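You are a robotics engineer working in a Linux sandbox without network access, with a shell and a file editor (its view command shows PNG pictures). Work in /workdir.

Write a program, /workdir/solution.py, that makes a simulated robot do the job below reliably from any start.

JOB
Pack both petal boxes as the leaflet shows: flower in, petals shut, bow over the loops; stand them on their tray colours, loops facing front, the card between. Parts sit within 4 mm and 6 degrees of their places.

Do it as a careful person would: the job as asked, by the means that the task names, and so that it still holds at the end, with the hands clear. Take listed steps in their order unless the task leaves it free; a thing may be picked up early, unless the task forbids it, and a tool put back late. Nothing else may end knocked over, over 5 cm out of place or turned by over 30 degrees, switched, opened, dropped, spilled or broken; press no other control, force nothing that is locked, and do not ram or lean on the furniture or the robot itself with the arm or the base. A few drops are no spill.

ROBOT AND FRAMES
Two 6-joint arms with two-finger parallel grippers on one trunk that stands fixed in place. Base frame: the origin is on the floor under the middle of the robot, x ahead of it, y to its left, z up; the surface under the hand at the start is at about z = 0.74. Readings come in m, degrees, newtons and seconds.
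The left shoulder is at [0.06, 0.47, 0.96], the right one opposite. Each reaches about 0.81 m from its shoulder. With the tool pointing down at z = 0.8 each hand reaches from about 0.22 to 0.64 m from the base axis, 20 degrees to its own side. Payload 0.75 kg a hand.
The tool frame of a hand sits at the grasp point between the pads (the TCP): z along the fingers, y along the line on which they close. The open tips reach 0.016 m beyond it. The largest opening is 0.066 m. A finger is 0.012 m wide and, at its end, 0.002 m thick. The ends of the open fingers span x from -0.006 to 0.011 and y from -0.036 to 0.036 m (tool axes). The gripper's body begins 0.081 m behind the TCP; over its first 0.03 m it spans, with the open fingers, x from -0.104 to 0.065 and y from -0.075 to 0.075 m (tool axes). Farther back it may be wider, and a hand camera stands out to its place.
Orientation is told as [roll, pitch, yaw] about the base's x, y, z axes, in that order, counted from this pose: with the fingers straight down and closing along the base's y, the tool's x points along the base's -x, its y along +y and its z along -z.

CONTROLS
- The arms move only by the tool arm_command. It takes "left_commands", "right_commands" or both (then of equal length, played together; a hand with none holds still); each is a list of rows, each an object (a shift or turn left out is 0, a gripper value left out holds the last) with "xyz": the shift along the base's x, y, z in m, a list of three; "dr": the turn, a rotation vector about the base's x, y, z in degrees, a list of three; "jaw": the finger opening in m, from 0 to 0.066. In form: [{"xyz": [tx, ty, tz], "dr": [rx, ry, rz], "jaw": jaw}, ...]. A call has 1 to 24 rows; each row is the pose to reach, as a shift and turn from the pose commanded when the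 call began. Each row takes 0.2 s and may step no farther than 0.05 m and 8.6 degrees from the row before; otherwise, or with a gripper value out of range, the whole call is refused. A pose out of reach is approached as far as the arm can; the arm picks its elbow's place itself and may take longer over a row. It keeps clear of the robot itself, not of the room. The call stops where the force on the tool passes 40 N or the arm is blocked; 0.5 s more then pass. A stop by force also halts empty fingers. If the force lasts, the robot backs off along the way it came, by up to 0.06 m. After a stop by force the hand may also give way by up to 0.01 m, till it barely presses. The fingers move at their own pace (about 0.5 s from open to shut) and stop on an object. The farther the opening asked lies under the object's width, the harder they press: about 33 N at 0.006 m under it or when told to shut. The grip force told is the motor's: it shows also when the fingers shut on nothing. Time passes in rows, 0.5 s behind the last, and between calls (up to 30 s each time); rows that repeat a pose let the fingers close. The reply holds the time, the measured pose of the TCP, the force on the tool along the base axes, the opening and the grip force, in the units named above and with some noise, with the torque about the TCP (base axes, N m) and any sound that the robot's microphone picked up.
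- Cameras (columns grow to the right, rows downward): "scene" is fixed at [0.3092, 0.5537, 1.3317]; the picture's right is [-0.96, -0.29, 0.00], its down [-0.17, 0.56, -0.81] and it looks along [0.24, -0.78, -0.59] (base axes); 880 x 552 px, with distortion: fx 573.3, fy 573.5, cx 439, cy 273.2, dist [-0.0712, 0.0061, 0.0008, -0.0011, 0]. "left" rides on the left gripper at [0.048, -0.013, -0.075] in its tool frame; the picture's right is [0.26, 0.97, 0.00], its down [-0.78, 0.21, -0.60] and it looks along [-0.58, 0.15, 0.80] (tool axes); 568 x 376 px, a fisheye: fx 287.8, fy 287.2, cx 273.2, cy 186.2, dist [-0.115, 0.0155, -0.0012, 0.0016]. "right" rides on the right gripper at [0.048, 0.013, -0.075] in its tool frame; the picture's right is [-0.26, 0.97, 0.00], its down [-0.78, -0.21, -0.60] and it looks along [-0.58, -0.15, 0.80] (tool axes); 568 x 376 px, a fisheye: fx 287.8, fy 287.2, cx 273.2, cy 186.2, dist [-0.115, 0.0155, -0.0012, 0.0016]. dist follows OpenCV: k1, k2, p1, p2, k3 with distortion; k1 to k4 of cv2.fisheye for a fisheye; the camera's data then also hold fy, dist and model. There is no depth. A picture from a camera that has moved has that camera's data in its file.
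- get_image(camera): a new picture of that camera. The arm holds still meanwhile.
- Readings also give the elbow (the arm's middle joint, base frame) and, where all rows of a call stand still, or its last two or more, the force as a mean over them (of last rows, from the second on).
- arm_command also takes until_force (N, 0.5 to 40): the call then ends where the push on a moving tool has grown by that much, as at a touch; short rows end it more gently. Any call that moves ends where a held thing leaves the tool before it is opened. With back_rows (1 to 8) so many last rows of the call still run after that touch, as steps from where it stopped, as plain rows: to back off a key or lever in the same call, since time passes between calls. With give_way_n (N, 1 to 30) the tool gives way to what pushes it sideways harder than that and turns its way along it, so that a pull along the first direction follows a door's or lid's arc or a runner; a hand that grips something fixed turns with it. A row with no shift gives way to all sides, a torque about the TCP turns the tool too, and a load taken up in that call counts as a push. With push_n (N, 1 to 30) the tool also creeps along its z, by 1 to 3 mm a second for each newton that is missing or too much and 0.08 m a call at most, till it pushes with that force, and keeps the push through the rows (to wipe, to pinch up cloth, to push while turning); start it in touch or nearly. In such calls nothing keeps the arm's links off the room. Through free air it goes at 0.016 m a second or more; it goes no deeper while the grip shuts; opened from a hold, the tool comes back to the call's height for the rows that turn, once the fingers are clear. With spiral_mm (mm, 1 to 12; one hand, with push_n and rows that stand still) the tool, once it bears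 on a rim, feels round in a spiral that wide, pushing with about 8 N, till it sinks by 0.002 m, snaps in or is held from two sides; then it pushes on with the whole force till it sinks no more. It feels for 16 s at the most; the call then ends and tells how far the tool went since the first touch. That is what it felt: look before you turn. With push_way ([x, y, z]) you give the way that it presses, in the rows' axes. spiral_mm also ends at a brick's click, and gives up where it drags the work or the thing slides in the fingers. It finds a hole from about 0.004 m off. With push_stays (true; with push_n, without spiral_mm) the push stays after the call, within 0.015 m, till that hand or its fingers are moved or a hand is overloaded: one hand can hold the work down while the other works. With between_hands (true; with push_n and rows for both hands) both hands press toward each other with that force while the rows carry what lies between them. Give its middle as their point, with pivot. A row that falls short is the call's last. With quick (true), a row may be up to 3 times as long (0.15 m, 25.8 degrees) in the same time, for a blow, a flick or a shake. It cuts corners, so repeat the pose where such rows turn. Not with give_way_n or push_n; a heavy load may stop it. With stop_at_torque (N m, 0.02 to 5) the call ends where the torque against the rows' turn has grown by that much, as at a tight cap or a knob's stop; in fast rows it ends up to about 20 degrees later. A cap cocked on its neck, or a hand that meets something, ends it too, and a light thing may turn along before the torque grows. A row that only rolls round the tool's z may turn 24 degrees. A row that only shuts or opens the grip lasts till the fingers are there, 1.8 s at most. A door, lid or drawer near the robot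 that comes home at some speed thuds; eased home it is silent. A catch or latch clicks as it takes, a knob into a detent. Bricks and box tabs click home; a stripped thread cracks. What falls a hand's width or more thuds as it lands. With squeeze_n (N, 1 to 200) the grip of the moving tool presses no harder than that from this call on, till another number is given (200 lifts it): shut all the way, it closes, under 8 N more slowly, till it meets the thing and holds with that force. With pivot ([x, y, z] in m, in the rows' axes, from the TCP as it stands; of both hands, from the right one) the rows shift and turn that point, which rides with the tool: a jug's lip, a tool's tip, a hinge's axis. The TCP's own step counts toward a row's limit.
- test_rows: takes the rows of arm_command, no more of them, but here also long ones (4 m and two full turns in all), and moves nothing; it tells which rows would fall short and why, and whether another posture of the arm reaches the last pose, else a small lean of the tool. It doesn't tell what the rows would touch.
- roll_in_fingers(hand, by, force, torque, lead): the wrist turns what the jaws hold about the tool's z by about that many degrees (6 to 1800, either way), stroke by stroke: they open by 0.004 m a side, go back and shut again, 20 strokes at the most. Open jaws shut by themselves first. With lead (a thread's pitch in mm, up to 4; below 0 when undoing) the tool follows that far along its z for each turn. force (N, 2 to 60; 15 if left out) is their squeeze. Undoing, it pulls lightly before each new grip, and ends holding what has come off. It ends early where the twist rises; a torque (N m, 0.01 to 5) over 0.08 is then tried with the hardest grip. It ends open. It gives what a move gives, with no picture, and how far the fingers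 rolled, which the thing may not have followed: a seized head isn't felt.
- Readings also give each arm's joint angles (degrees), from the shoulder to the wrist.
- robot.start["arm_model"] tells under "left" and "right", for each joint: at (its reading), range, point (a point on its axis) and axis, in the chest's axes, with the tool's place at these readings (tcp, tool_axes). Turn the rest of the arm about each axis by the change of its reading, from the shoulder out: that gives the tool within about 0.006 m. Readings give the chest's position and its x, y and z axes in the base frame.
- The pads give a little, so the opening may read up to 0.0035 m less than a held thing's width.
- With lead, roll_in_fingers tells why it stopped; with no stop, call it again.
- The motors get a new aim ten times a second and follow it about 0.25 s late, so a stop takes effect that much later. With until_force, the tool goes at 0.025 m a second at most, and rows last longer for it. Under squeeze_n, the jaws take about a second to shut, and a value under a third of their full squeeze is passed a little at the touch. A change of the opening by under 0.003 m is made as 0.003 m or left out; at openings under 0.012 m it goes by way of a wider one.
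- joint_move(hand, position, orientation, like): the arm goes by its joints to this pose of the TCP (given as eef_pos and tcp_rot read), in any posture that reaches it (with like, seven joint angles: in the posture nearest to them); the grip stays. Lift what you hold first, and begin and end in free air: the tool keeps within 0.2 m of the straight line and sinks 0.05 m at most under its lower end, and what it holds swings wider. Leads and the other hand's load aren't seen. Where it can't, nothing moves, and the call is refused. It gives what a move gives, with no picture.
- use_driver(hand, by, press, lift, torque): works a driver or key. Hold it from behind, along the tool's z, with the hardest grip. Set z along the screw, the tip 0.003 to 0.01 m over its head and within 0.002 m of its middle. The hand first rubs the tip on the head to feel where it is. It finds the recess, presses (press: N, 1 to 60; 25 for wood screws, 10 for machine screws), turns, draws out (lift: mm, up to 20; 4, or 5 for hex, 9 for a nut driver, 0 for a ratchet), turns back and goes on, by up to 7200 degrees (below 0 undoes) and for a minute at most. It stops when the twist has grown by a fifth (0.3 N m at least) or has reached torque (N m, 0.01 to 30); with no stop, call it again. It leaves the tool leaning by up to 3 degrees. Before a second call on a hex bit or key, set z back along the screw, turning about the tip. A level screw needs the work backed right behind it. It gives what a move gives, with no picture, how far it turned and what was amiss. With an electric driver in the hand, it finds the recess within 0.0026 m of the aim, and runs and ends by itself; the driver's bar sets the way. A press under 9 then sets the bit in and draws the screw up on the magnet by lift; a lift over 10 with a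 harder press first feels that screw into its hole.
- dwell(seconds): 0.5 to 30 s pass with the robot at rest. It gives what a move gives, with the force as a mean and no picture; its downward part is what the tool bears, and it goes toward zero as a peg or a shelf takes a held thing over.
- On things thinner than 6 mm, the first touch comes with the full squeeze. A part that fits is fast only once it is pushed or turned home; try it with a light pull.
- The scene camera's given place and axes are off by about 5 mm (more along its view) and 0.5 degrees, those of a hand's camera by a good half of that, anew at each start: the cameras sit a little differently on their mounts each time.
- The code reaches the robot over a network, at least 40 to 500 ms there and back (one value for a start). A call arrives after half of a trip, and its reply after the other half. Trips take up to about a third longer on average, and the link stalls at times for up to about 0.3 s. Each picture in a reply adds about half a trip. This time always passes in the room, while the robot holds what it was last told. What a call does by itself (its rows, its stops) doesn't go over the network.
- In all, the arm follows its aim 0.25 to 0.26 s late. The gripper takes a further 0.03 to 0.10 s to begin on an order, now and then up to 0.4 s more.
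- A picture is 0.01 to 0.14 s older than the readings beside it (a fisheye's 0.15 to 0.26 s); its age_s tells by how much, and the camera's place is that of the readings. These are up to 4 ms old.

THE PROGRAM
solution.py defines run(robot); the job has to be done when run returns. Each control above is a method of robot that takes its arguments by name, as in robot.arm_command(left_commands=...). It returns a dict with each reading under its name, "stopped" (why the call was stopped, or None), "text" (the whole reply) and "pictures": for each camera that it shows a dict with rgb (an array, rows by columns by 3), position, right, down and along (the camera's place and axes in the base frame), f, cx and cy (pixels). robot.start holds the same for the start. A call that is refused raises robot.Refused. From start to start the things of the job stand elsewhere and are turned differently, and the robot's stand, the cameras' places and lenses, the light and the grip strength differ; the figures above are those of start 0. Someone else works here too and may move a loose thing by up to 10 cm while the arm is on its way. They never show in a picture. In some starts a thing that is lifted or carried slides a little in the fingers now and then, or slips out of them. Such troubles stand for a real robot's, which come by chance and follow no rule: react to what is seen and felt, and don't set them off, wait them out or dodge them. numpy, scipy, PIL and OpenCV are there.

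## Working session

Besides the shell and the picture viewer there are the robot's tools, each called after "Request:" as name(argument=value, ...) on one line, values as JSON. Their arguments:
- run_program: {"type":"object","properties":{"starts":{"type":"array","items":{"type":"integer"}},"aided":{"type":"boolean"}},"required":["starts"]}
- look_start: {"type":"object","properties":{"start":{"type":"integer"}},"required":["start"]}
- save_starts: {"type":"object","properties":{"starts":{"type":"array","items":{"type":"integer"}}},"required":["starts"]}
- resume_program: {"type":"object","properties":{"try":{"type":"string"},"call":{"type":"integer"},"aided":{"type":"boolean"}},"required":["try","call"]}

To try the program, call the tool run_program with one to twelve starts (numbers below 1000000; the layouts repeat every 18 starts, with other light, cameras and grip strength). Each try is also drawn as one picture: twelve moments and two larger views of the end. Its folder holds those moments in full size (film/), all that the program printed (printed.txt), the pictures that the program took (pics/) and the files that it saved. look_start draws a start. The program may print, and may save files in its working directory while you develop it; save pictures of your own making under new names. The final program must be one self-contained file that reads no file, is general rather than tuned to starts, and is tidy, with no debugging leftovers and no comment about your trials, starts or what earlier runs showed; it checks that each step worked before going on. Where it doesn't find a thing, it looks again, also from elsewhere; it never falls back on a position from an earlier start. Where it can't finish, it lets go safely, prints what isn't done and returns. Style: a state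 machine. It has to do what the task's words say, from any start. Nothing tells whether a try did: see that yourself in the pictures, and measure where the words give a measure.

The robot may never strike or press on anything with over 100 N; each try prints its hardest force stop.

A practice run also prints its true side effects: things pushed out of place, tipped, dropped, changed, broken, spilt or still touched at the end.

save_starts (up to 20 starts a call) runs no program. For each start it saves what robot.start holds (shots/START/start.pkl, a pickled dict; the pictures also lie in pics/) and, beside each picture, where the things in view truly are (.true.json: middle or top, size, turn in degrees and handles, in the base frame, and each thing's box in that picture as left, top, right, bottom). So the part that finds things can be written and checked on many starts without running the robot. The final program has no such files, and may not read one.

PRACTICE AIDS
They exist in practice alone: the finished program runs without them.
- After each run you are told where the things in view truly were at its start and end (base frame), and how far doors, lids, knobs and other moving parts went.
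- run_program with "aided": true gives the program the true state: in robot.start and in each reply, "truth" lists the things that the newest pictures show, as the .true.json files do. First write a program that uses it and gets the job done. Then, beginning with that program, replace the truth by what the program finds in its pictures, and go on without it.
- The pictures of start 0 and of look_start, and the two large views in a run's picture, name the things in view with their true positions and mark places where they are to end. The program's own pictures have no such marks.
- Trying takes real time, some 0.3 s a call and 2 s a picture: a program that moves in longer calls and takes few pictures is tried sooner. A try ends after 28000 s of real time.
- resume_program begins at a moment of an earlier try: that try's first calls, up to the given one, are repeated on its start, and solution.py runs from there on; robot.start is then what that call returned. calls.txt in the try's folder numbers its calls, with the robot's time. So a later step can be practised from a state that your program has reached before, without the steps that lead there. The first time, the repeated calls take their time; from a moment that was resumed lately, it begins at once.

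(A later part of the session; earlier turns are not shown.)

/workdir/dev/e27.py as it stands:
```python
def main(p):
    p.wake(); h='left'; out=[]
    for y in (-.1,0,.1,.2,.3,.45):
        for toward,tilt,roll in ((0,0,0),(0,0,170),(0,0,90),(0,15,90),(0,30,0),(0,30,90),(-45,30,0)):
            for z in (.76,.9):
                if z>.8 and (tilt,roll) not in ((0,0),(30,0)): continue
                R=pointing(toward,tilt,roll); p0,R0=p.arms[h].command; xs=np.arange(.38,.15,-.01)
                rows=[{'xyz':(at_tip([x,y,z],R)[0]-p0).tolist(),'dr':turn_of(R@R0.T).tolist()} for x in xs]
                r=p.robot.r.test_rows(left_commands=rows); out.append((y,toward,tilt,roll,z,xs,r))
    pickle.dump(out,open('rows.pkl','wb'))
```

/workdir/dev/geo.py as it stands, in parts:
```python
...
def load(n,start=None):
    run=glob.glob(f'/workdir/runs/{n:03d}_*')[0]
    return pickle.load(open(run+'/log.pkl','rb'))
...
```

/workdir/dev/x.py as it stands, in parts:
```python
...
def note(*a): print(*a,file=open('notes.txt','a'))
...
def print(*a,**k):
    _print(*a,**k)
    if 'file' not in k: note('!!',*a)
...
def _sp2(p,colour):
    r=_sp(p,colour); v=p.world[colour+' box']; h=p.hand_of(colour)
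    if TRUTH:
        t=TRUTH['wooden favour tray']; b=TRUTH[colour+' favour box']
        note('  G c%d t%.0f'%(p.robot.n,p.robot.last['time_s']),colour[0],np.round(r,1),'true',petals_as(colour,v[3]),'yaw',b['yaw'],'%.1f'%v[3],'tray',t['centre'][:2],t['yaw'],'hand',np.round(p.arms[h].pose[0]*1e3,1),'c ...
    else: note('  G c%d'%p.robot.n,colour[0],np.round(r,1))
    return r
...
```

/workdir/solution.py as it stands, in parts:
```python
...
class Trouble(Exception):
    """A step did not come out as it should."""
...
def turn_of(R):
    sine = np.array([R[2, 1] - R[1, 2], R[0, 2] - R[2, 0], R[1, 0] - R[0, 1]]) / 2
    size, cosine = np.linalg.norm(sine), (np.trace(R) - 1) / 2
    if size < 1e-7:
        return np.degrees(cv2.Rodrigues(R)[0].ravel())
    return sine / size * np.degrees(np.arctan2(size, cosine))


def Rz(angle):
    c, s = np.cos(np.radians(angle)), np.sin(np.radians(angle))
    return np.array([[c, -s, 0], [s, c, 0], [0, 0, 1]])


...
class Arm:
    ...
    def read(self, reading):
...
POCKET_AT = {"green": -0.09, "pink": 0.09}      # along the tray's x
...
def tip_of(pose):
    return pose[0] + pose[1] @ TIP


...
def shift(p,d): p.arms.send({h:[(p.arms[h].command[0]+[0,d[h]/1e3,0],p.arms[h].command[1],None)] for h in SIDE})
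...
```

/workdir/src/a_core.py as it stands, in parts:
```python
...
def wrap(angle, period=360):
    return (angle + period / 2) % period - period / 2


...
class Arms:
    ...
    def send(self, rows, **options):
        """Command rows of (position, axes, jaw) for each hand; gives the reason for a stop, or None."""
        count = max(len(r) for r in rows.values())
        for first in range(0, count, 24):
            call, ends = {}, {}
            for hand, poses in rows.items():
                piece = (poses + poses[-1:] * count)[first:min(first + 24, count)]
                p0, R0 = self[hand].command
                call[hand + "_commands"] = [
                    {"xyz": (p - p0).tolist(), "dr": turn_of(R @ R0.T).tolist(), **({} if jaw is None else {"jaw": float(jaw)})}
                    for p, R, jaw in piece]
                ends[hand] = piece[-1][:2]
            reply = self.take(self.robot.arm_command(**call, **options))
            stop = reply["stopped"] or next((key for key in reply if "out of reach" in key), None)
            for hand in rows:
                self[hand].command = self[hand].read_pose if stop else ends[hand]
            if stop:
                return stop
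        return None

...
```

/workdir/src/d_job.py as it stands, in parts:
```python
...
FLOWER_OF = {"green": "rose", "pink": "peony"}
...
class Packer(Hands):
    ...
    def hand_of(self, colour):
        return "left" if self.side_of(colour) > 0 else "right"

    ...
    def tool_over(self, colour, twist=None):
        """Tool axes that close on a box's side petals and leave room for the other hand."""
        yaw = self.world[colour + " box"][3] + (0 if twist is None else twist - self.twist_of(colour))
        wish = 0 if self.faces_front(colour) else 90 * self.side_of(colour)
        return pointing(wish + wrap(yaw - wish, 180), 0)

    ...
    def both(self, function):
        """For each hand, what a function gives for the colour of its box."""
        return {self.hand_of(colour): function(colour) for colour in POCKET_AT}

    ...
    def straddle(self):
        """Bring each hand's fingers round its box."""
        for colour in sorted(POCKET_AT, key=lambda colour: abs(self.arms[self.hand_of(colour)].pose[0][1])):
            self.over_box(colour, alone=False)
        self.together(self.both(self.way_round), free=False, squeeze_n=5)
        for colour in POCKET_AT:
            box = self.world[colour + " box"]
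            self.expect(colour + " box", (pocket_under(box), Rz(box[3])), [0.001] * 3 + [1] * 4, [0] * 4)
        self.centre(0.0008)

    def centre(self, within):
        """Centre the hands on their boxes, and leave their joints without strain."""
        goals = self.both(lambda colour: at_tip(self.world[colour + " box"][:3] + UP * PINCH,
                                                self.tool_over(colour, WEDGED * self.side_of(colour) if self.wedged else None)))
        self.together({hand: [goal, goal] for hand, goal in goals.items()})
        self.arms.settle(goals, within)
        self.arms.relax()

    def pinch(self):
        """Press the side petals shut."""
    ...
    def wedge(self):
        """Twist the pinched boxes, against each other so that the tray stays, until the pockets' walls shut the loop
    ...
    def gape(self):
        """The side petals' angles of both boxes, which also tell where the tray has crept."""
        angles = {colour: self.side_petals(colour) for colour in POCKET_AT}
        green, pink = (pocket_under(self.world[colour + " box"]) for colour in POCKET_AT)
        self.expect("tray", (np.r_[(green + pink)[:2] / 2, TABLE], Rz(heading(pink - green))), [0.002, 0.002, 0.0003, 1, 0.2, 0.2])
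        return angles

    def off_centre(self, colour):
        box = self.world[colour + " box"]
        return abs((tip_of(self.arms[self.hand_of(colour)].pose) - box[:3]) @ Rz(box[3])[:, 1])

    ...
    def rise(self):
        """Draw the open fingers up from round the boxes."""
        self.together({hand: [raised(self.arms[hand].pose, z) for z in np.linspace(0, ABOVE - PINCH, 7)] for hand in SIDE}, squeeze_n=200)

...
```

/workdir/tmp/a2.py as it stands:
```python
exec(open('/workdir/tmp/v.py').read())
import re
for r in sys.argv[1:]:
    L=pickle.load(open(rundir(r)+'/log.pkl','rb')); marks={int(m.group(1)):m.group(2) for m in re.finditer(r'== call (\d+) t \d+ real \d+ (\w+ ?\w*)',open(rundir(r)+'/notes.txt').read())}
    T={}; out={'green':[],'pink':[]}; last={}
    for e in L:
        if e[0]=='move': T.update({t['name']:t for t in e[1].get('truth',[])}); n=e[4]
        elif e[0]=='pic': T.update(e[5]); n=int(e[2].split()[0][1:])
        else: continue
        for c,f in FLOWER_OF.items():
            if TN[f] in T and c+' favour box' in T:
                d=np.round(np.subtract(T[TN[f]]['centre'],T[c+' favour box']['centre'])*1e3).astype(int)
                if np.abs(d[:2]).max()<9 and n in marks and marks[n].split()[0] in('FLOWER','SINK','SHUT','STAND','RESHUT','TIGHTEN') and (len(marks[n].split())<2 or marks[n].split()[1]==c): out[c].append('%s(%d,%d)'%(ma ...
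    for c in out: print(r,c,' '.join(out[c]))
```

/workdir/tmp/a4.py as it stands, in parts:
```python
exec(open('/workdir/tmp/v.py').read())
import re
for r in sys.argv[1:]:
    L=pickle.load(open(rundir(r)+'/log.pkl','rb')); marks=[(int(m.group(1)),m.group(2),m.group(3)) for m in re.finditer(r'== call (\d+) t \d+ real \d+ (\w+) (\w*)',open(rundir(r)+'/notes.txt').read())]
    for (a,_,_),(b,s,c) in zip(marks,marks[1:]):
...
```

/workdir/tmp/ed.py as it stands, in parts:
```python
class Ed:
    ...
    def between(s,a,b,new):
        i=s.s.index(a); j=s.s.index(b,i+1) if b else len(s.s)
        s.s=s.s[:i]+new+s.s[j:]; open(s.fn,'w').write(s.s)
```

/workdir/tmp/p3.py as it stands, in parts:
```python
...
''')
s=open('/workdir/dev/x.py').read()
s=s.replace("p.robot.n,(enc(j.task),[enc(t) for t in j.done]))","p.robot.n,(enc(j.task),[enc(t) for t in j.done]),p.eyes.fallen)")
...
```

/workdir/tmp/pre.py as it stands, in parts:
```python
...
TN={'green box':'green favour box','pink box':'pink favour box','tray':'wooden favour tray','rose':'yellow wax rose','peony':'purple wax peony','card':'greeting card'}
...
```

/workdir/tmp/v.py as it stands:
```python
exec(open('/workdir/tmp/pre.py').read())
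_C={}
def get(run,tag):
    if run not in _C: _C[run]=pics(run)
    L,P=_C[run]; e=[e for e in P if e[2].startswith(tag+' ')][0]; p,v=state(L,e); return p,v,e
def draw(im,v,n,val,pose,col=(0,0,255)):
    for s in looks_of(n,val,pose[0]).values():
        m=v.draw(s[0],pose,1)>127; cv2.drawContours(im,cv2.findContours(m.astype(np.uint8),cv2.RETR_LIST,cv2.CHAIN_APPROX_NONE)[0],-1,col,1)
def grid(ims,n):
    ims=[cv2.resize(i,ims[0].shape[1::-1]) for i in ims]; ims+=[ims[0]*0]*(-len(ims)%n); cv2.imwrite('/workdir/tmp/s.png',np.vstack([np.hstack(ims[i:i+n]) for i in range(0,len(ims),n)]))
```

```bash
cd /workdir && cat > tmp/edit2.py <<'E'
exec(open('/workdir/tmp/ed.py').read())
e=Ed('d_job.py')
e.between('''    def off_centre(self, colour):''','''    def rise(self):''','''    def off_centre(self, colour):
        box, pose = self.world[colour + " box"], self.arms[self.hand_of(colour)].pose
        return (abs((tip_of(pose) - box[:3]) @ Rz(box[3])[:, 1]) > 0.0015
                or np.linalg.norm(turn_of(pose[1] @ self.tool_over(colour).T)) > 3)

    def toward_wider(self, colour, angles):
        """A shift that takes a box toward the side petal which gapes more."""
        lopsided = 0 if angles is None else angles[0] - angles[1]
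        return Rz(self.world[colour + " box"][3])[:, 1] * np.clip(0.0002 * lopsided, -0.0006, 0.0006)

    def even_out(self, limit):
        """Wedge the straddled boxes anew until no side petal gapes over the limit."""
        unseen = 0
        for cycle in range(12):
            angles = self.gape()
            if any(pair is None for pair in angles.values()):
                unseen += 1
            elif np.max(list(angles.values())) <= limit + 0.03 * cycle:
                return self.rise()
            if unseen > 2:
                raise Trouble("the gaps between the petals do not show")
            if not cycle or any(map(self.off_centre, POCKET_AT)):
                self.centre(0.0004)
            self.arms.shift(self.both(lambda colour: self.toward_wider(colour, angles[colour])))
            self.pinch()
            self.wedge()
        raise Trouble("the petals do not stay shut")

''')
E
python3 tmp/edit2.py && python3 - <<'E'
s=open('/workdir/dev/x.py').read()
s=s.replace("colour[0],np.round(r,1),'true'","colour[0],r if r is None else np.round(r,1),'true'").replace("else: note('  G c%d'%p.robot.n,colour[0],np.round(r,1))","else: note('  G c%d'%p.robot.n,colour[0],r if r is None else np.round(r,1))")
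open('/workdir/dev/x.py','w').write(s)
E
./mk.sh dev/all.py && python3 -m pyflakes solution.py 2>/dev/null | head; cat dev/sum.sh
```

```text
#!/bin/bash
# dev/sum.sh RUN : troubles and verdict of each start
for d in /workdir/runs/$1_start*; do echo "=== $(basename $d) $(grep '^== call' $d/notes.txt | tail -1 | cut -c3-40)"; grep -E '^(!!|END|  call|Traceback)' $d/notes.txt | cut -c1-${2:-330} | uniq -c | sed 's/^ *//'; done
```

Request:
run_program(starts=[118,120,112,113,114,115], aided=true)

```text
start 118: the program ran to its end; ended at 800 s after 452 calls; force stops 0; side effects: none; picture: runs/052_start118/film.png
truly, at the start (base frame, m): wooden favour tray middle [0.572, -0.06, 0.749], turned -103.0 degrees; green favour box middle [0.41, 0.061, 0.74], turned -173.0 degrees; yellow wax rose middle [0.477, 0.335, 0.755], turned -32.0 degrees; ribbon bow middle [0.602, 0.183, 0.746], turned -80.0 degrees; pink favour box middle [0.413, -0.065, 0.74], turned -145.0 degrees; purple wax peony middle [0.31, -0.331, 0.75], turned 143.0 degrees; ribbon bow middle [0.44, -0.406, 0.746], turned 143.0 degrees; greeting card middle [0.652, -0.321, 0.773], turned -62.0 degrees; pink box back loop petal middle [0.366, -0.098, 0.757], turned to 72.1 degrees (shut 0.0, open 70.0); pink box left petal middle [0.442, -0.107, 0.752], turned to 72.2 degrees (shut 0.0, open 70.0); green box back loop petal middle [0.354, 0.054, 0.757], turned to 72.1 degrees (shut 0.0, open 70.0); pink box right petal middle [0.384, -0.024, 0.752], turned to 72.2 degrees (shut 0.0, open 70.0); pink box front loop petal middle [0.46, -0.033, 0.757], turned to 72.1 degrees (shut 0.0, open 70.0); green box left petal middle [0.416, 0.011, 0.752], turned to 72.2 degrees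 (shut 0.0, open 70.0); green box right petal middle [0.404, 0.111, 0.752], turned to 72.2 degrees (shut 0.0, open 70.0); green box front loop petal middle [0.466, 0.068, 0.757], turned to 72.1 degrees (shut 0.0, open 70.0)
truly, at the end (base frame, m): wooden favour tray middle [0.333, -0.005, 0.749], turned -90.0 degrees; green favour box middle [0.333, 0.085, 0.746], turned 4.0 degrees; yellow wax rose middle [0.333, 0.085, 0.762], turned -83.0 degrees; ribbon bow middle [0.332, 0.085, 0.81], turned -176.0 degrees; pink favour box middle [0.333, -0.095, 0.746], turned -4.0 degrees; purple wax peony middle [0.33, -0.092, 0.757], turned -163.0 degrees; ribbon bow middle [0.331, -0.094, 0.81], turned -4.0 degrees; greeting card middle [0.333, -0.004, 0.771], turned -89.0 degrees; brass finial middle [0.289, 0.58, 0.755], turned -90.0 degrees; green wax tablet middle [0.409, 0.575, 0.785], turned -90.0 degrees; yellow wax tablet middle [0.409, 0.655, 0.785], turned -90.0 degrees; pink wax tablet middle [0.489, 0.575, 0.785], turned -90.0 degrees; tablet holder middle [0.449, 0.615, 0.75], turned -90.0 degrees; blue wax tablet middle [0.489, 0.655, 0.785], turned -90.0 degrees; pink box right petal middle [0.331, -0.121, 0.772], turned to 5.1 degrees (shut 0.0, open 70.0); green box left petal middle [0.331, 0.112, 0.772], turned to 4.8 degrees (shut 0.0, open 70.0)
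truly, parts that move: pink box back loop petal turns from 0 (shut) to 70 (open) degrees: 72.1 at the start, -0 to 72.1 on the way, -0 at the end; pink box left petal turns from 0 (shut) to 70 (open) degrees: 72.2 at the start, -0 to 84 on the way, 4.7 at the end; green box back loop petal turns from 0 (shut) to 70 (open) degrees: 72.1 at the start, -0 to 72.9 on the way, -0 at the end; pink box right petal turns from 0 (shut) to 70 (open) degrees: 72.2 at the start, -0 to 73.7 on the way, 5.1 at the end; pink box front loop petal turns from 0 (shut) to 70 (open) degrees: 72.1 at the start, -0 to 72.1 on the way, -0 at the end; green box left petal turns from 0 (shut) to 70 (open) degrees: 72.2 at the start, -0 to 73 on the way, 4.8 at the end; green box right petal turns from 0 (shut) to 70 (open) degrees: 72.2 at the start, -0 to 84 on the way, 5 at the end; green box front loop petal turns from 0 (shut) to 70 (open) degrees: 72.1 at the start, -0 to 72.1 on the way, -0 at the end

start 120: the program ran to its end; ended at 670 s after 483 calls; force stops 0; side effects: none; picture: runs/052_start120/film.png
truly, at the start (base frame, m): wooden favour tray middle [0.491, -0.019, 0.749], turned -90.0 degrees; green favour box middle [0.314, 0.003, 0.74], turned -26.0 degrees; yellow wax rose middle [0.324, 0.128, 0.755], turned 6.0 degrees; ribbon bow middle [0.378, 0.411, 0.746], turned 145.0 degrees; pink favour box middle [0.369, -0.118, 0.74], turned -12.0 degrees; purple wax peony middle [0.613, -0.215, 0.75], turned 84.0 degrees; ribbon bow middle [0.326, -0.338, 0.746], turned -126.0 degrees; greeting card middle [0.461, -0.27, 0.773], turned -85.0 degrees; green box left petal middle [0.337, 0.048, 0.752], turned to 72.2 degrees (shut 0.0, open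 70.0); green box front loop petal middle [0.263, 0.028, 0.757], turned to 72.1 degrees (shut 0.0, open 70.0); green box back loop petal middle [0.365, -0.022, 0.757], turned to 72.1 degrees (shut 0.0, open 70.0); green box right petal middle [0.292, -0.042, 0.752], turned to 72.2 degrees (shut 0.0, open 70.0); pink box left petal middle [0.379, -0.069, 0.752], turned to 72.2 degrees (shut 0.0, open 70.0); pink box right petal middle [0.359, -0.168, 0.752], turned to 72.2 degrees (shut 0.0, open 70.0); pink box front loop petal middle [0.314, -0.107, 0.757], turned to 72.1 degrees (shut 0.0, open 70.0); card holder middle [0.461, -0.27, 0.75], turned -85.0 degrees
truly, at the end (base frame, m): wooden favour tray middle [0.336, -0.007, 0.749], turned -90.0 degrees; green favour box middle [0.336, 0.083, 0.746], turned -176.0 degrees; yellow wax rose middle [0.334, 0.08, 0.762], turned -77.0 degrees; ribbon bow middle [0.337, 0.082, 0.81], turned 4.0 degrees; pink favour box middle [0.337, -0.097, 0.746], turned 176.0 degrees; purple wax peony middle [0.336, -0.095, 0.757], turned -161.0 degrees; ribbon bow middle [0.338, -0.097, 0.81], turned -4.0 degrees; greeting card middle [0.336, -0.007, 0.771], turned -88.0 degrees; green wax tablet middle [0.359, 0.575, 0.785], turned -90.0 degrees; brass finial middle [0.239, 0.58, 0.755], turned -90.0 degrees; pink wax tablet middle [0.439, 0.575, 0.785], turned -90.0 degrees; yellow wax tablet middle [0.359, 0.655, 0.785], turned -90.0 degrees; tablet holder middle [0.399, 0.615, 0.75], turned -90.0 degrees; blue wax tablet middle [0.439, 0.655, 0.785], turned -90.0 degrees; card holder middle [0.46, -0.27, 0.75], turned -85.0 degrees; pink box left petal middle [0.335, -0.124, 0.772], turned to 5.4 degrees (shut 0.0, open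 70.0)
truly, parts that move: green box left petal turns from 0 (shut) to 70 (open) degrees: 72.2 at the start, -0 to 84 on the way, 5.1 at the end; green box front loop petal turns from 0 (shut) to 70 (open) degrees: 72.1 at the start, -0 to 72.1 on the way, -0 at the end; green box back loop petal turns from 0 (shut) to 70 (open) degrees: 72.1 at the start, -0 to 72.1 on the way, -0 at the end; green box right petal turns from 0 (shut) to 70 (open) degrees: 72.2 at the start, -0 to 73.2 on the way, 4.7 at the end; pink box left petal turns from 0 (shut) to 70 (open) degrees: 72.2 at the start, -0 to 73.4 on the way, 5.4 at the end; pink box right petal turns from 0 (shut) to 70 (open) degrees: 72.2 at the start, -0 to 84 on the way, 4.5 at the end; pink box front loop petal turns from 0 (shut) to 70 (open) degrees: 72.1 at the start, -0 to 72.2 on the way, -0 at the end; pink box back loop petal turns from 0 (shut) to 70 (open) degrees: 72.1 at the start, -0 to 72.1 on the way, -0 at the end
FETCH_TRAY: the tray is not where it was slid

start 112: the program ran to its end; ended at 780 s after 478 calls; force stops 0; side effects: none; picture: runs/052_start112/film.png
truly, at the start (base frame, m): wooden favour tray middle [0.52, -0.048, 0.749], turned -96.0 degrees; green favour box middle [0.335, 0.046, 0.74], turned -70.0 degrees; yellow wax rose middle [0.365, 0.196, 0.755], turned 17.0 degrees; ribbon bow middle [0.503, 0.259, 0.746], turned -86.0 degrees; pink favour box middle [0.408, -0.22, 0.74], turned -58.0 degrees; purple wax peony middle [0.326, -0.136, 0.75], turned 133.0 degrees; ribbon bow middle [0.411, -0.083, 0.746], turned -37.0 degrees; greeting card middle [0.541, -0.324, 0.773], turned -104.0 degrees; pink box back loop petal middle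 [0.439, -0.268, 0.757], turned to 72.1 degrees (shut 0.0, open 70.0); pink box left petal middle [0.451, -0.193, 0.752], turned to 72.2 degrees (shut 0.0, open 70.0); pink box right petal middle [0.366, -0.247, 0.752], turned to 72.2 degrees (shut 0.0, open 70.0); pink box front loop petal middle [0.378, -0.172, 0.757], turned to 72.1 degrees (shut 0.0, open 70.0); card holder middle [0.541, -0.324, 0.75], turned -104.0 degrees; green box front loop petal middle [0.315, 0.099, 0.757], turned to 72.1 degrees (shut 0.0, open 70.0); green box right petal middle [0.287, 0.028, 0.752], turned to 72.2 degrees (shut 0.0, open 70.0); green box back loop petal middle [0.354, -0.008, 0.757], turned to 72.1 degrees (shut 0.0, open 70.0)
truly, at the end (base frame, m): wooden favour tray middle [0.33, -0.005, 0.749], turned -91.0 degrees; green favour box middle [0.332, 0.085, 0.746], turned -177.0 degrees; yellow wax rose middle [0.332, 0.085, 0.762], turned -40.0 degrees; ribbon bow middle [0.332, 0.085, 0.81], turned -178.0 degrees; pink favour box middle [0.328, -0.095, 0.746], turned 175.0 degrees; purple wax peony middle [0.328, -0.095, 0.757], turned -80.0 degrees; ribbon bow middle [0.329, -0.095, 0.81], turned 175.0 degrees; greeting card middle [0.33, -0.004, 0.771], turned -90.0 degrees; brass finial middle [0.289, 0.53, 0.755], turned -90.0 degrees; green wax tablet middle [0.409, 0.525, 0.785], turned -90.0 degrees; yellow wax tablet middle [0.409, 0.605, 0.785], turned -90.0 degrees; pink wax tablet middle [0.489, 0.525, 0.785], turned -90.0 degrees; tablet holder middle [0.449, 0.565, 0.75], turned -90.0 degrees; blue wax tablet middle [0.489, 0.605, 0.785], turned -90.0 degrees; card holder middle [0.546, -0.326, 0.75], turned -103.0 degrees; pink box left petal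 middle [0.325, -0.121, 0.772], turned to 4.7 degrees (shut 0.0, open 70.0)
truly, parts that move: pink box back loop petal turns from 0 (shut) to 70 (open) degrees: 72.1 at the start, -0 to 72.1 on the way, -0 at the end; pink box left petal turns from 0 (shut) to 70 (open) degrees: 72.2 at the start, -0 to 72.7 on the way, 4.7 at the end; pink box right petal turns from 0 (shut) to 70 (open) degrees: 72.2 at the start, -0 to 84 on the way, 5 at the end; pink box front loop petal turns from 0 (shut) to 70 (open) degrees: 72.1 at the start, -0 to 72.1 on the way, -0 at the end; green box front loop petal turns from 0 (shut) to 70 (open) degrees: 72.1 at the start, -0 to 72.1 on the way, -0 at the end; green box right petal turns from 0 (shut) to 70 (open) degrees: 72.2 at the start, -0 to 84 on the way, 4.9 at the end; green box back loop petal turns from 0 (shut) to 70 (open) degrees: 72.1 at the start, -0 to 72.1 on the way, -0 at the end; green box left petal turns from 0 (shut) to 70 (open) degrees: 72.2 at the start, -0 to 84 on the way, 5 at the end
FLOWER: a move was stopped: stopped in row 6 (right hand): the held thing left the tool; the commanded pose is now the measured one

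start 113: the program ran to its end; ended at 596 s after 425 calls; force stops 0; side effects: none; picture: runs/052_start113/film.png
truly, at the start (base frame, m): wooden favour tray middle [0.487, -0.017, 0.749], turned -86.0 degrees; green favour box middle [0.302, 0.021, 0.74], turned -6.0 degrees; yellow wax rose middle [0.399, 0.183, 0.755], turned -36.0 degrees; ribbon bow middle [0.537, 0.184, 0.746], turned 5.0 degrees; pink favour box middle [0.362, -0.145, 0.74], turned -160.0 degrees; purple wax peony middle [0.271, -0.295, 0.75], turned 83.0 degrees; ribbon bow middle [0.37, -0.247, 0.746], turned 8.0 degrees; greeting card middle [0.479, -0.275, 0.773], turned -95.0 degrees; pink box left petal middle [0.38, -0.193, 0.752], turned to 72.2 degrees (shut 0.0, open 70.0); pink box back loop petal middle [0.309, -0.165, 0.757], turned to 72.1 degrees (shut 0.0, open 70.0); pink box front loop petal middle [0.416, -0.126, 0.757], turned to 72.1 degrees (shut 0.0, open 70.0); pink box right petal middle [0.345, -0.098, 0.752], turned to 72.2 degrees (shut 0.0, open 70.0); card holder middle [0.479, -0.275, 0.75], turned -95.0 degrees; green box front loop petal middle [0.246, 0.027, 0.757], turned to 72.1 degrees (shut 0.0, open 70.0); green box left petal middle [0.307, 0.072, 0.752], turned to 72.2 degrees (shut 0.0, open 70.0); green box back loop petal middle [0.359, 0.016, 0.757], turned to 72.1 degrees (shut 0.0, open 70.0)
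truly, at the end (base frame, m): wooden favour tray middle [0.326, -0.001, 0.749], turned -90.0 degrees; green favour box middle [0.326, 0.089, 0.746], turned -176.0 degrees; yellow wax rose middle [0.325, 0.089, 0.762], turned 179.0 degrees; ribbon bow middle [0.325, 0.088, 0.81], turned -176.0 degrees; pink favour box middle [0.327, -0.091, 0.746], turned -4.0 degrees; purple wax peony middle [0.328, -0.09, 0.757], turned -163.0 degrees; ribbon bow middle [0.326, -0.091, 0.81], turned 177.0 degrees; greeting card middle [0.326, -0.001, 0.771], turned -88.0 degrees; green wax tablet middle [0.359, 0.575, 0.785], turned -90.0 degrees; pink wax tablet middle [0.439, 0.575, 0.785], turned -90.0 degrees; tablet holder middle [0.399, 0.615, 0.75], turned -90.0 degrees; blue wax tablet middle [0.439, 0.655, 0.785], turned -90.0 degrees; card holder middle [0.478, -0.276, 0.75], turned -96.0 degrees; pink box right petal middle [0.326, -0.118, 0.772], turned to 4.9 degrees (shut 0.0, open 70.0); green box right petal middle [0.324, 0.115, 0.772], turned to 5.4 degrees (shut 0.0, open 70.0); pink box front loop petal middle [0.306, -0.09, 0.779], turned to -0.0 degrees (shut 0.0, open 70.0)
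truly, parts that move: pink box left petal turns from 0 (shut) to 70 (open) degrees: 72.2 at the start, -0 to 84 on the way, 4.8 at the end; pink box back loop petal turns from 0 (shut) to 70 (open) degrees: 72.1 at the start, -0 to 72.1 on the way, -0 at the end; pink box front loop petal turns from 0 (shut) to 70 (open) degrees: 72.1 at the start, -0 to 72.1 on the way, -0 at the end; pink box right petal turns from 0 (shut) to 70 (open) degrees: 72.2 at the start, -0 to 84 on the way, 4.9 at the end; green box front loop petal turns from 0 (shut) to 70 (open) degrees: 72.1 at the start, -0 to 72.1 on the way, -0 at the end; green box left petal turns from 0 (shut) to 70 (open) degrees: 72.2 at the start, -0 to 84 on the way, 4.4 at the end; green box back loop petal turns from 0 (shut) to 70 (open) degrees: 72.1 at the start, -0 to 72.1 on the way, -0 at the end; green box right petal turns from 0 (shut) to 70 (open) degrees: 72.2 at the start, -0 to 75.1 on the way, 5.4 at the end

start 114: the program ran to its end; ended at 913 s after 487 calls; force stops 0; side effects: none; picture: runs/052_start114/film.png
truly, at the start (base frame, m): wooden favour tray middle [0.538, -0.063, 0.749], turned -84.0 degrees; green favour box middle [0.378, 0.114, 0.74], turned -67.0 degrees; yellow wax rose middle [0.419, -0.038, 0.755], turned -23.0 degrees; ribbon bow middle [0.328, 0.003, 0.746], turned -176.0 degrees; pink favour box middle [0.31, -0.083, 0.74], turned -105.0 degrees; purple wax peony middle [0.429, -0.343, 0.75], turned 62.0 degrees; ribbon bow middle [0.529, -0.287, 0.746], turned -4.0 degrees; greeting card middle [0.622, -0.273, 0.773], turned -97.0 degrees; green box back loop petal middle [0.4, 0.062, 0.757], turned to 72.1 degrees (shut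 0.0, open 70.0); green box right petal middle [0.332, 0.094, 0.752], turned to 72.2 degrees (shut 0.0, open 70.0); pink box front loop petal middle [0.324, -0.028, 0.757], turned to 72.1 degrees (shut 0.0, open 70.0); green box front loop petal middle [0.355, 0.166, 0.757], turned to 72.1 degrees (shut 0.0, open 70.0); green box left petal middle [0.424, 0.134, 0.752], turned to 72.2 degrees (shut 0.0, open 70.0); pink box right petal middle [0.261, -0.07, 0.752], turned to 72.2 degrees (shut 0.0, open 70.0); pink box left petal middle [0.358, -0.096, 0.752], turned to 72.2 degrees (shut 0.0, open 70.0); pink box back loop petal middle [0.295, -0.138, 0.757], turned to 72.1 degrees (shut 0.0, open 70.0)
truly, at the end (base frame, m): wooden favour tray middle [0.336, 0.003, 0.749], turned -90.0 degrees; green favour box middle [0.336, 0.093, 0.746], turned -176.0 degrees; ribbon bow middle [0.335, 0.093, 0.81], turned 4.0 degrees; pink favour box middle [0.336, -0.087, 0.746], turned -4.0 degrees; ribbon bow middle [0.335, -0.087, 0.81], turned 176.0 degrees; greeting card middle [0.336, 0.004, 0.771], turned -89.0 degrees; brass finial middle [0.289, 0.53, 0.755], turned -90.0 degrees; green wax tablet middle [0.409, 0.525, 0.785], turned -90.0 degrees; yellow wax tablet middle [0.409, 0.605, 0.785], turned -90.0 degrees; pink wax tablet middle [0.489, 0.525, 0.785], turned -90.0 degrees; tablet holder middle [0.449, 0.565, 0.75], turned -90.0 degrees; blue wax tablet middle [0.489, 0.605, 0.785], turned -90.0 degrees; pink box right petal middle [0.335, -0.114, 0.772], turned to 5.6 degrees (shut 0.0, open 70.0); green box right petal middle [0.334, 0.12, 0.772], turned to 4.8 degrees (shut 0.0, open 70.0); pink box front loop petal middle [0.315, -0.086, 0.779],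 turned to -0.0 degrees (shut 0.0, open 70.0); green box back loop petal middle [0.315, 0.092, 0.779], turned to -0.0 degrees (shut 0.0, open 70.0)
truly, parts that move: green box back loop petal turns from 0 (shut) to 70 (open) degrees: 72.1 at the start, -0 to 72.1 on the way, -0 at the end; green box right petal turns from 0 (shut) to 70 (open) degrees: 72.2 at the start, -0 to 84 on the way, 4.8 at the end; pink box front loop petal turns from 0 (shut) to 70 (open) degrees: 72.1 at the start, -0 to 72.1 on the way, -0 at the end; green box front loop petal turns from 0 (shut) to 70 (open) degrees: 72.1 at the start, -0 to 72.1 on the way, -0 at the end; green box left petal turns from 0 (shut) to 70 (open) degrees: 72.2 at the start, -0 to 84 on the way, 5 at the end; pink box right petal turns from 0 (shut) to 70 (open) degrees: 72.2 at the start, -0 to 79.2 on the way, 5.6 at the end; pink box left petal turns from 0 (shut) to 70 (open) degrees: 72.2 at the start, -0 to 84 on the way, 5.5 at the end; pink box back loop petal turns from 0 (shut) to 70 (open) degrees: 72.1 at the start, -0 to 72.1 on the way, -0 at the end
FLOWER: the grip on the rose is 0 mm wide

start 115: the program ran to its end; ended at 725 s after 464 calls; force stops 0; side effects: none; picture: runs/052_start115/film.png
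truly, at the start (base frame, m): wooden favour tray middle [0.502, -0.042, 0.749], turned -91.0 degrees; green favour box middle [0.397, 0.125, 0.74], turned -49.0 degrees; yellow wax rose middle [0.494, 0.175, 0.755], turned -58.0 degrees; ribbon bow middle [0.323, 0.31, 0.746], turned -149.0 degrees; pink favour box middle [0.311, -0.132, 0.74], turned 62.0 degrees; purple wax peony middle [0.399, -0.394, 0.75], turned 167.0 degrees; ribbon bow middle [0.406, -0.037, 0.746], turned 106.0 degrees; greeting card middle [0.491, -0.292, 0.773], turned -113.0 degrees; green box front loop petal middle [0.36, 0.167, 0.757], turned to 72.1 degrees (shut 0.0, open 70.0); green box left petal middle [0.435, 0.158, 0.752], turned to 72.2 degrees (shut 0.0, open 70.0); green box right petal middle [0.36, 0.091, 0.752], turned to 72.2 degrees (shut 0.0, open 70.0); green box back loop petal middle [0.435, 0.082, 0.757], turned to 72.1 degrees (shut 0.0, open 70.0); pink box right petal middle [0.355, -0.156, 0.752], turned to 72.2 degrees (shut 0.0, open 70.0); pink box back loop petal middle [0.338, -0.082, 0.757], turned to 72.1 degrees (shut 0.0, open 70.0); pink box front loop petal middle [0.284, -0.182, 0.757], turned to 72.1 degrees (shut 0.0, open 70.0); pink box left petal middle [0.266, -0.108, 0.752], turned to 72.2 degrees (shut 0.0, open 70.0)
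truly, at the end (base frame, m): wooden favour tray middle [0.336, -0.004, 0.749], turned -91.0 degrees; green favour box middle [0.337, 0.086, 0.746], turned -177.0 degrees; yellow wax rose middle [0.335, 0.082, 0.762], turned -168.0 degrees; ribbon bow middle [0.338, 0.086, 0.81], turned 3.0 degrees; pink favour box middle [0.335, -0.094, 0.746], turned 175.0 degrees; purple wax peony middle [0.333, -0.089, 0.757], turned -140.0 degrees; ribbon bow middle [0.336, -0.094, 0.81], turned 175.0 degrees; greeting card middle [0.336, -0.003, 0.771], turned -90.0 degrees; pink wax tablet middle [0.439, 0.575, 0.785], turned -90.0 degrees; tablet holder middle [0.399, 0.615, 0.75], turned -90.0 degrees; blue wax tablet middle [0.439, 0.655, 0.785], turned -90.0 degrees; card holder middle [0.491, -0.292, 0.75], turned -113.0 degrees; pink box left petal middle [0.332, -0.121, 0.772], turned to 5.6 degrees (shut 0.0, open 70.0); green box right petal middle [0.336, 0.113, 0.772], turned to 5.4 degrees (shut 0.0, open 70.0); pink box back loop petal middle [0.313, -0.092, 0.779], turned to -0.0 degrees (shut 0.0, open 70.0); pink box front loop petal middle [0.356, -0.096, 0.779], turned to -0.0 degrees (shut 0.0, open 70.0)
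truly, parts that move: green box front loop petal turns from 0 (shut) to 70 (open) degrees: 72.1 at the start, -0 to 72.1 on the way, -0 at the end; green box left petal turns from 0 (shut) to 70 (open) degrees: 72.2 at the start, -0 to 84 on the way, 4.5 at the end; green box right petal turns from 0 (shut) to 70 (open) degrees: 72.2 at the start, -0 to 84 on the way, 5.4 at the end; green box back loop petal turns from 0 (shut) to 70 (open) degrees: 72.1 at the start, -0 to 72.1 on the way, -0 at the end; pink box right petal turns from 0 (shut) to 70 (open) degrees: 72.2 at the start, -0 to 84 on the way, 4.1 at the end; pink box back loop petal turns from 0 (shut) to 70 (open) degrees: 72.1 at the start, -0 to 72.1 on the way, -0 at the end; pink box front loop petal turns from 0 (shut) to 70 (open) degrees: 72.1 at the start, -0 to 72.1 on the way, -0 at the end; pink box left petal turns from 0 (shut) to 70 (open) degrees: 72.2 at the start, -0 to 72.8 on the way, 5.6 at the end
```

```bash
cd /workdir && dev/sum.sh 052; python3 tmp/a2.py 52:118 52:120 52:112 52:113 52:114 52:115 | cut -c1-200; for s in 115 118; do grep -E '^(  G|== call)' runs/052_start$s/notes.txt | sed -n '/SHUT/,$p' | cut -c1-62,100-200 | head -60; done
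```

```text
=== 052_start112  call 477 t 780 real 1048 FINISH  -> E
1   call 201 stopped stopped in row 6 (right hand): the held thing left the tool; the commanded pose is now the measured one {'stopped in row 6 (right hand)': 'the held thing left the tool; the commanded pose is now the measured one'}
1 !! FLOWER: a move was stopped: stopped in row 6 (right hand): the held thing left the tool; the commanded pose is now the measured one
1 END tray [0.33, -0.005] -91 | g [0, 0] z6 yaw 4 tilt 0 [-0.0, 5.0, -0.0, 4.9] fl [0, 0] z16 t0 bow [0, 0] z64 y-1 t3 | p [0, 0] z6 yaw -4 tilt 0 [-0.0, 4.7, -0.0, 5.0] fl [0, 0] z11 t0 bow [0, 1] z64 y0 t4 | card [-1, 0] z31 y1 t0
=== 052_start113  call 424 t 596 real 856 FINISH  -> EN
1 END tray [0.326, -0.001] -90 | g [0, 0] z6 yaw 4 tilt 0 [-0.0, 4.4, -0.0, 5.4] fl [0, -1] z16 t0 bow [1, -1] z64 y0 t3 | p [0, 1] z6 yaw -4 tilt 0 [-0.0, 4.8, -0.0, 4.9] fl [-1, 1] z11 t0 bow [0, -1] z64 y1 t3 | card [0, 0] z31 y2 t0
=== 052_start114  call 486 t 912 real 1202 FINISH  -> E
1 !! FLOWER: the grip on the rose is 0 mm wide
1 END tray [0.336, 0.003] -90 | g [0, 0] z6 yaw 4 tilt 0 [-0.0, 5.0, -0.0, 4.8] fl [0, 0] z16 t0 bow [0, -1] z64 y0 t4 | p [0, 0] z6 yaw -4 tilt 0 [-0.0, 5.5, -0.0, 5.6] fl [3, 5] z11 t0 bow [0, -1] z64 y0 t4 | card [-1, 0] z31 y1 t0
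=== 052_start115  call 463 t 725 real 1002 FINISH  -> E
1 END tray [0.336, -0.004] -91 | g [0, -1] z6 yaw 4 tilt 0 [-0.0, 4.5, -0.0, 5.4] fl [4, -2] z16 t0 bow [0, 1] z64 y0 t3 | p [0, 1] z6 yaw -4 tilt 0 [-0.0, 5.6, -0.0, 4.1] fl [-5, -2] z11 t0 bow [0, 1] z64 y0 t4 | card [-1, 0] z31 y1 t0
=== 052_start118  call 451 t 800 real 1114 FINISH  -> E
1 END tray [0.333, -0.005] -90 | g [0, 0] z6 yaw 4 tilt 0 [-0.0, 4.8, -0.0, 5.0] fl [0, 0] z16 t0 bow [0, -1] z64 y0 t4 | p [0, 0] z6 yaw -4 tilt 0 [-0.0, 4.7, -0.0, 5.1] fl [-3, -3] z11 t0 bow [-1, -2] z64 y0 t4 | card [-1, 0] z31 y1 t0
=== 052_start120  call 482 t 670 real 935 FINISH  -> EN
1 !! FETCH_TRAY: the tray is not where it was slid
1 END tray [0.336, -0.007] -90 | g [0, 0] z6 yaw 4 tilt 0 [-0.0, 5.1, -0.0, 4.7] fl [3, -2] z16 t0 bow [1, 1] z64 y0 t4 | p [0, 1] z6 yaw -4 tilt 0 [-0.0, 5.4, -0.0, 4.5] fl [-2, -1] z11 t0 bow [0, 1] z64 y0 t4 | card [0, 0] z31 y2 t0
52:118 green FLOWE(0,2) SINK(0,1) SHUT(0,0) STAND(0,0) TIGHT(0,0)
52:118 pink FLOWE(0,-1) SINK(2,2) SHUT(2,2) STAND(-2,3) TIGHT(-3,3)
52:120 green FLOWE(0,0) SINK(1,-1) SHUT(1,-1) STAND(-1,-2) TIGHT(-2,-3)
52:120 pink FLOWE(-1,0) SINK(1,2) SHUT(2,1) STAND(-1,2) TIGHT(-1,2)
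52:112 green FLOWE(-1,-1) SINK(-1,0) SHUT(0,0) STAND(0,0) TIGHT(0,0)
52:112 pink FLOWE(2,1) SINK(-1,0) SHUT(0,0) STAND(0,-1) TIGHT(0,0)
52:113 green FLOWE(0,0) SINK(-1,-1) SHUT(0,-1) STAND(-1,0) TIGHT(-1,0)
52:113 pink FLOWE(1,0) SINK(1,0) SHUT(0,-1) STAND(1,1) TIGHT(1,1)
52:114 green FLOWE(0,0) SINK(0,0) SHUT(1,0) STAND(0,0) TIGHT(0,0)
52:114 pink FLOWE(-1,-1) SINK(-3,-6) SHUT(-3,-5) STAND(5,-3) TIGHT(5,-3)
52:115 green FLOWE(1,0) SINK(1,-2) SHUT(2,-2) STAND(-1,-1) TIGHT(-2,-4)
52:115 pink FLOWE(1,-1) SINK(3,1) SHUT(3,1) STAND(-1,4) TIGHT(-2,5)
== call 204 t 350 real 428 SINK pink -> SHUT
  G c223 t376 g [5.3 5.3] true [0.5, 5.2, 0.4, 5.3] yaw -87.0  [337.2  90.2 784.6] card 0 fl [ 2. -2.]
  G c225 t378 p [3.9 6.6] true [0.6, 4.2, 0.5, 6.5] yaw 85.0 8332.  -95.6 784.1] card 0 fl [3. 1.]
== call 226 t 380 real 476 SHUT  -> BOW
== call 246 t 418 real 528 BOW green -> BOW
== call 269 t 458 real 586 BOW pink -> STAND
  G c282 t482 g [4.1 7. ] true [-0.0, 4.4, -0.0, 6.6] yaw -88.nd [338.4  90.  783.7] card 0 fl [ 1. -2.]
  G c284 t484 p [5.  5.7] true [-0.0, 5.2, -0.0, 5.7] yaw 85.0 [332.9 -97.5 783.8] card 0 fl [3. 1.]
  G c313 t525 g [4.3 5.7] true [-0.0, 4.3, -0.0, 5.6] yaw -178hand [343.6  84.7 783.8] card 0 fl [-1. -1.]
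  G c315 t527 p [6.9 3.7] true [-0.0, 6.9, -0.0, 3.9] yaw 175.nd [336.  -92.9 784. ] card 0 fl [-1.  4.]
== call 316 t 529 real 703 STAND  -> CARD
== call 373 t 600 real 813 CARD  -> UPRIGHT
== call 377 t 609 real 823 UPRIGHT  -> TIGHTEN
  G c390 t630 g [7.5 8.5] true [-0.0, 7.1, -0.0, 8.3] yaw -178hand [342.1  85.2 783.9] card 0 fl [-1. -1.]
  G c392 t632 p [9.4 7.4] true [-0.0, 9.5, -0.0, 7.1] yaw 177.nd [340.1 -94.1 784.2] card 0 fl [-1.  3.]
  G c406 t649 g [6.7 3.7] true [-0.0, 6.4, -0.0, 3.3] yaw -177hand [340.   87.2 782.8] card 0 fl [-1. -1.]
  G c408 t651 p [3.3 6.6] true [-0.0, 3.3, -0.0, 6.5] yaw 175.nd [337.4 -94.9 784. ] card 0 fl [-2.  4.]
  G c417 t663 g [7.3 3.1] true [-0.0, 7.0, -0.0, 2.8] yaw -177hand [339.4  85.9 783.5] card 0 fl [-2. -3.]
  G c419 t664 p [3.4 7. ] true [-0.0, 3.3, -0.0, 6.8] yaw 175.nd [338.1 -94.5 784.5] card 0 fl [-2.  4.]
  G c428 t675 g [5.1 5. ] true [-0.0, 4.9, -0.0, 4.8] yaw -177hand [340.3  86.  784.1] card 0 fl [-2. -3.]
  G c430 t677 p [4.  5.8] true [-0.0, 4.1, -0.0, 5.7] yaw 175.nd [338.  -94.6 784.8] card 0 fl [-1.  4.]
  G c439 t688 g [5.6 4.7] true [-0.0, 5.5, -0.0, 4.6] yaw -177hand [340.2  85.6 784.2] card 0 fl [-3. -3.]
  G c441 t689 p [4.  5.9] true [-0.0, 3.9, -0.0, 5.9] yaw 175.nd [338.6 -94.1 785.4] card 0 fl [-1.  4.]
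  G c450 t700 g [4.5 5.6] true [-0.0, 4.5, -0.0, 5.4] yaw -177hand [340.   85.1 784.4] card 0 fl [-2. -4.]
  G c452 t702 p [5.5 4. ] true [-0.0, 5.6, -0.0, 4.1] yaw 175.nd [339.5 -93.4 785.5] card 0 fl [-2.  5.]
== call 453 t 704 real 982 TIGHTEN  -> CHECK
== call 457 t 714 real 993 CHECK  -> FINISH
== call 463 t 725 real 1002 FINISH  -> END
== call 195 t 363 real 464 SINK pink -> SHUT
  G c212 t392 g [6.4 5.1] true [0.7, 6.4, 1.5, 5.3] yaw 93.0 -[336.4  89.3 784.1] card 0 fl [0. 0.]
  G c214 t394 p [4.7 4.5] true [0.3, 5.3, 0.5, 5.0] yaw -94.0 [332.8 -96.2 786. ] card 0 fl [2. 2.]
== call 215 t 397 real 516 SHUT  -> BOW
== call 253 t 473 real 620 BOW green -> BOW
== call 276 t 517 real 683 BOW pink -> STAND
  G c290 t545 g [4.5 8.9] true [-0.0, 4.7, -0.0, 9.0] yaw 93.0d [337.6  90.2 783.8] card 0 fl [0. 0.]
  G c292 t547 p [4.6 6.4] true [-0.0, 5.0, -0.0, 6.8] yaw -94.d [332.4 -97.7 784. ] card 0 fl [2. 2.]
  G c322 t595 g [4.9 4.8] true [-0.0, 4.9, -0.0, 4.8] yaw 3.0 d [341.6  86.2 784.3] card 0 fl [0. 0.]
  G c324 t597 p [6.2 3.7] true [-0.0, 6.3, -0.0, 4.1] yaw -5.0d [335.2 -92.  783.8] card 0 fl [-2.  3.]
== call 325 t 600 real 822 STAND  -> CARD
== call 360 t 657 real 903 CARD  -> UPRIGHT
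== call 364 t 667 real 916 UPRIGHT  -> TIGHTEN
  G c378 t692 g [6.8 6.1] true [-0.0, 6.6, -0.0, 6.6] yaw 4.0 d [341.3  87.2 784.1] card 0 fl [0. 0.]
  G c380 t694 p [7.3 5.2] true [-0.0, 7.6, -0.0, 5.7] yaw -3.0d [335.4 -93.5 784.1] card 0 fl [-2.  2.]
  G c394 t713 g [5.5 6.9] true [-0.0, 5.3, -0.0, 7.5] yaw 4.0 d [341.1  85.2 786.5] card 0 fl [0. 0.]
  G c396 t715 p [6.1 3.5] true [-0.0, 6.3, -0.0, 3.8] yaw -4.0d [337.5 -93.1 785.2] card 0 fl [-3.  2.]
  G c405 t728 g [4.8 5.1] true [-0.0, 4.7, -0.0, 5.1] yaw 4.0 d [341.1  86.2 785.9] card 0 fl [1. 0.]
  G c407 t731 p [6.  5.6] true [-0.0, 6.4, -0.0, 5.8] yaw -3.0d [338.2 -93.  784.4] card 0 fl [-3.  3.]
  G c416 t743 g [4.6 5.5] true [-0.0, 4.5, -0.0, 5.7] yaw 4.0 d [340.8  85.6 786.1] card 0 fl [0. 0.]
  G c418 t745 p [5.8 4.5] true [-0.0, 6.0, -0.0, 5.0] yaw -4.0d [337.7 -93.5 784. ] card 0 fl [-2.  3.]
  G c427 t758 g [5.9 5.6] true [-0.0, 5.8, -0.0, 6.1] yaw 4.0 d [340.6  85.6 786.3] card 0 fl [0. 0.]
  G c429 t760 p [4.9 4.1] true [-0.0, 5.2, -0.0, 4.6] yaw -4.0d [338.9 -94.2 784.2] card 0 fl [-2.  3.]
  G c438 t772 g [5.1 4.8] true [-0.0, 5.0, -0.0, 4.8] yaw 4.0 d [341.4  85.8 787. ] card 0 fl [0. 0.]
  G c440 t774 p [4.9 4.3] true [-0.0, 5.1, -0.0, 4.7] yaw -4.0d [338.6 -94.1 784. ] card 0 fl [-3.  3.]
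== call 441 t 778 real 1091 TIGHTEN  -> CHECK
== call 445 t 788 real 1103 CHECK  -> FINISH
== call 451 t 800 real 1114 FINISH  -> END
```

```bash
cd /workdir && cat > tmp/a6.py <<'E'
exec(open('/workdir/tmp/v.py').read())
import re,collections
acc=collections.defaultdict(list)
for d in sum([glob.glob('/workdir/runs/%s_start*'%r) for r in sys.argv[1:]],[]):
    L=pickle.load(open(d+'/log.pkl','rb')); last={}
    for e in L:
        if e[0]!='move': continue
        T={t['name']:t for t in e[1].get('truth',[])}; kw=e[3]
        if e[2]=='arm_command' and 'left_commands' in kw and 'right_commands' in kw:
            r=kw['left_commands'][-1]
            if 'xyz' not in r: kind='jaw %.3f sq %s'%(r['jaw'],kw.get('squeeze_n'))
            else: kind='move n%d'%min(len(kw['left_commands']),5)+(' roll' if np.linalg.norm(r['xyz'])<1e-5 and np.linalg.norm(r['dr'])>3 else '')
        else: kind=e[2] if e[2]!='arm_command' else 'one'
        for c,f in FLOWER_OF.items():
            if TN[f] in T and c+' favour box' in T:
                b=T[c+' favour box']; dd=(np.subtract(T[TN[f]]['centre'],b['centre'])*1e3)[:2]
                if c in last and np.abs(dd).max()<9 and abs(b['centre'][2]-0.746)<0.0015 and abs(wrap(b['yaw'],180))<10 and abs(wrap(last[c][1],180))<10:
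                    acc[kind].append((dd-last[c][0])*[1,-np.sign(b['centre'][1])])
                last[c]=dd,b['yaw']
            else: last.pop(c,None)
for k,v in sorted(acc.items()): v=np.array(v); print('%-28s n %4d sum x %5.0f toward centre %5.0f  rms'%(k,len(v),*v.sum(0)),np.sqrt((v**2).mean(0)))
E
python3 tmp/a6.py 052; echo; python3 tmp/a6.py 051; echo;  python3 tmp/a6.py 050; cat tmp/a4.py
```

```text
dwell                        n  192 sum x     0 toward centre     1  rms [0.   0.07]
jaw 0.000 sq 1.5             n   42 sum x    -5 toward centre     1  rms [0.41 0.46]
jaw 0.000 sq 20              n   42 sum x     2 toward centre    -4  rms [0.53 0.58]
jaw 0.000 sq 6               n   30 sum x    -1 toward centre    10  rms [0.61 0.63]
jaw 0.066 sq None            n   42 sum x    -2 toward centre    -1  rms [0.31 0.35]
move n1                      n   30 sum x     0 toward centre     0  rms [0. 0.]
move n2                      n  116 sum x    -1 toward centre     1  rms [0.16 0.09]
move n2 roll                 n   42 sum x     0 toward centre     0  rms [0. 0.]
move n3 roll                 n   42 sum x     4 toward centre     5  rms [0.62 0.6 ]
move n5                      n   36 sum x     0 toward centre     0  rms [0. 0.]
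one                          n  714 sum x     0 toward centre    -4  rms [0.18 0.18]

dwell                        n    8 sum x     0 toward centre     0  rms [0. 0.]
jaw 0.000 sq 1.5             n   45 sum x     0 toward centre    -6  rms [0.21 0.42]
jaw 0.000 sq 20              n   52 sum x     5 toward centre    -4  rms [0.37 0.34]
jaw 0.000 sq 6               n   58 sum x    -1 toward centre     8  rms [0.47 0.56]
jaw 0.000 sq 8               n    6 sum x     0 toward centre     0  rms [0. 0.]
jaw 0.066 sq None            n   58 sum x    -5 toward centre     3  rms [0.39 0.35]
move n1                      n    6 sum x     0 toward centre     0  rms [0. 0.]
move n2                      n   75 sum x     0 toward centre     2  rms [0.23 0.23]
move n2 roll                 n   50 sum x    -2 toward centre     0  rms [0.2  0.28]
move n3 roll                 n   52 sum x     2 toward centre     2  rms [0.48 0.52]
move n5                      n    2 sum x     0 toward centre     0  rms [0. 0.]
move n5 roll                 n    6 sum x    -2 toward centre     2  rms [0.82 0.58]
one                          n    6 sum x     0 toward centre     0  rms [0. 0.]

dwell                        n  336 sum x     0 toward centre     0  rms [0. 0.]
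jaw 0.000 sq 1.5             n   92 sum x     2 toward centre    -1  rms [0.36 0.4 ]
jaw 0.000 sq 6               n   92 sum x     3 toward centre     8  rms [0.5  0.72]
jaw 0.066 sq None            n   92 sum x    -3 toward centre     1  rms [0.28 0.38]
move n2                      n  119 sum x    -6 toward centre     3  rms [0.34 0.36]
move n2 roll                 n   13 sum x    -2 toward centre     1  rms [0.55 0.48]
move n3                      n   82 sum x     0 toward centre     0  rms [0. 0.]
move n4                      n   92 sum x     7 toward centre    -2  rms [0.54 0.68]
move n5                      n   51 sum x     0 toward centre     2  rms [0.  0.2]
one                          n  587 sum x    -2 toward centre    -1  rms [0.18 0.15]
exec(open('/workdir/tmp/v.py').read())
import re
for r in sys.argv[1:]:
    L=pickle.load(open(rundir(r)+'/log.pkl','rb')); marks=[(int(m.group(1)),m.group(2),m.group(3)) for m in re.finditer(r'== call (\d+) t \d+ real \d+ (\w+) (\w*)',open(rundir(r)+'/notes.txt').read())]
    for (a,_,_),(b,s,c) in zip(marks,marks[1:]):
        if s!='SINK': continue
        hand='left' if c=='green' else 'right'; T={}; out=[]; first=None
        for e in L:
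            if e[0]=='pic': T.update(e[5])
            if e[0]=='move':
                T.update({t['name']:t for t in e[1].get('truth',[])})
                if a<e[4]<=b:
                    t=T[TN['tray']]; pk=np.array(t['centre'])+Rz(t['yaw'])@[POCKET_AT[c],0,-0.009]; h=np.array(e[1][hand+'_eef_pos']); 
                    if e[1][hand+'_gripper_width']>0.01: continue
                    first=h if first is None else first
                    f=lambda v:'(%.0f,%.0f,%.0f)'%tuple(np.multiply(v,1e3))
                    out.append('h%s b%s f%s F%.0f'%(f(h-first),f(T[c+' favour box']['centre']-pk),f(T[TN[FLOWER_OF[c]]]['centre']-pk),e[1][hand+'_wrist_force'][2]))
        print(r,c,' | '.join(out[1:]), 'end f',f(T[TN[FLOWER_OF[c]]]['centre']-pk),'b',f(T[c+' favour box']['centre']-pk))
```

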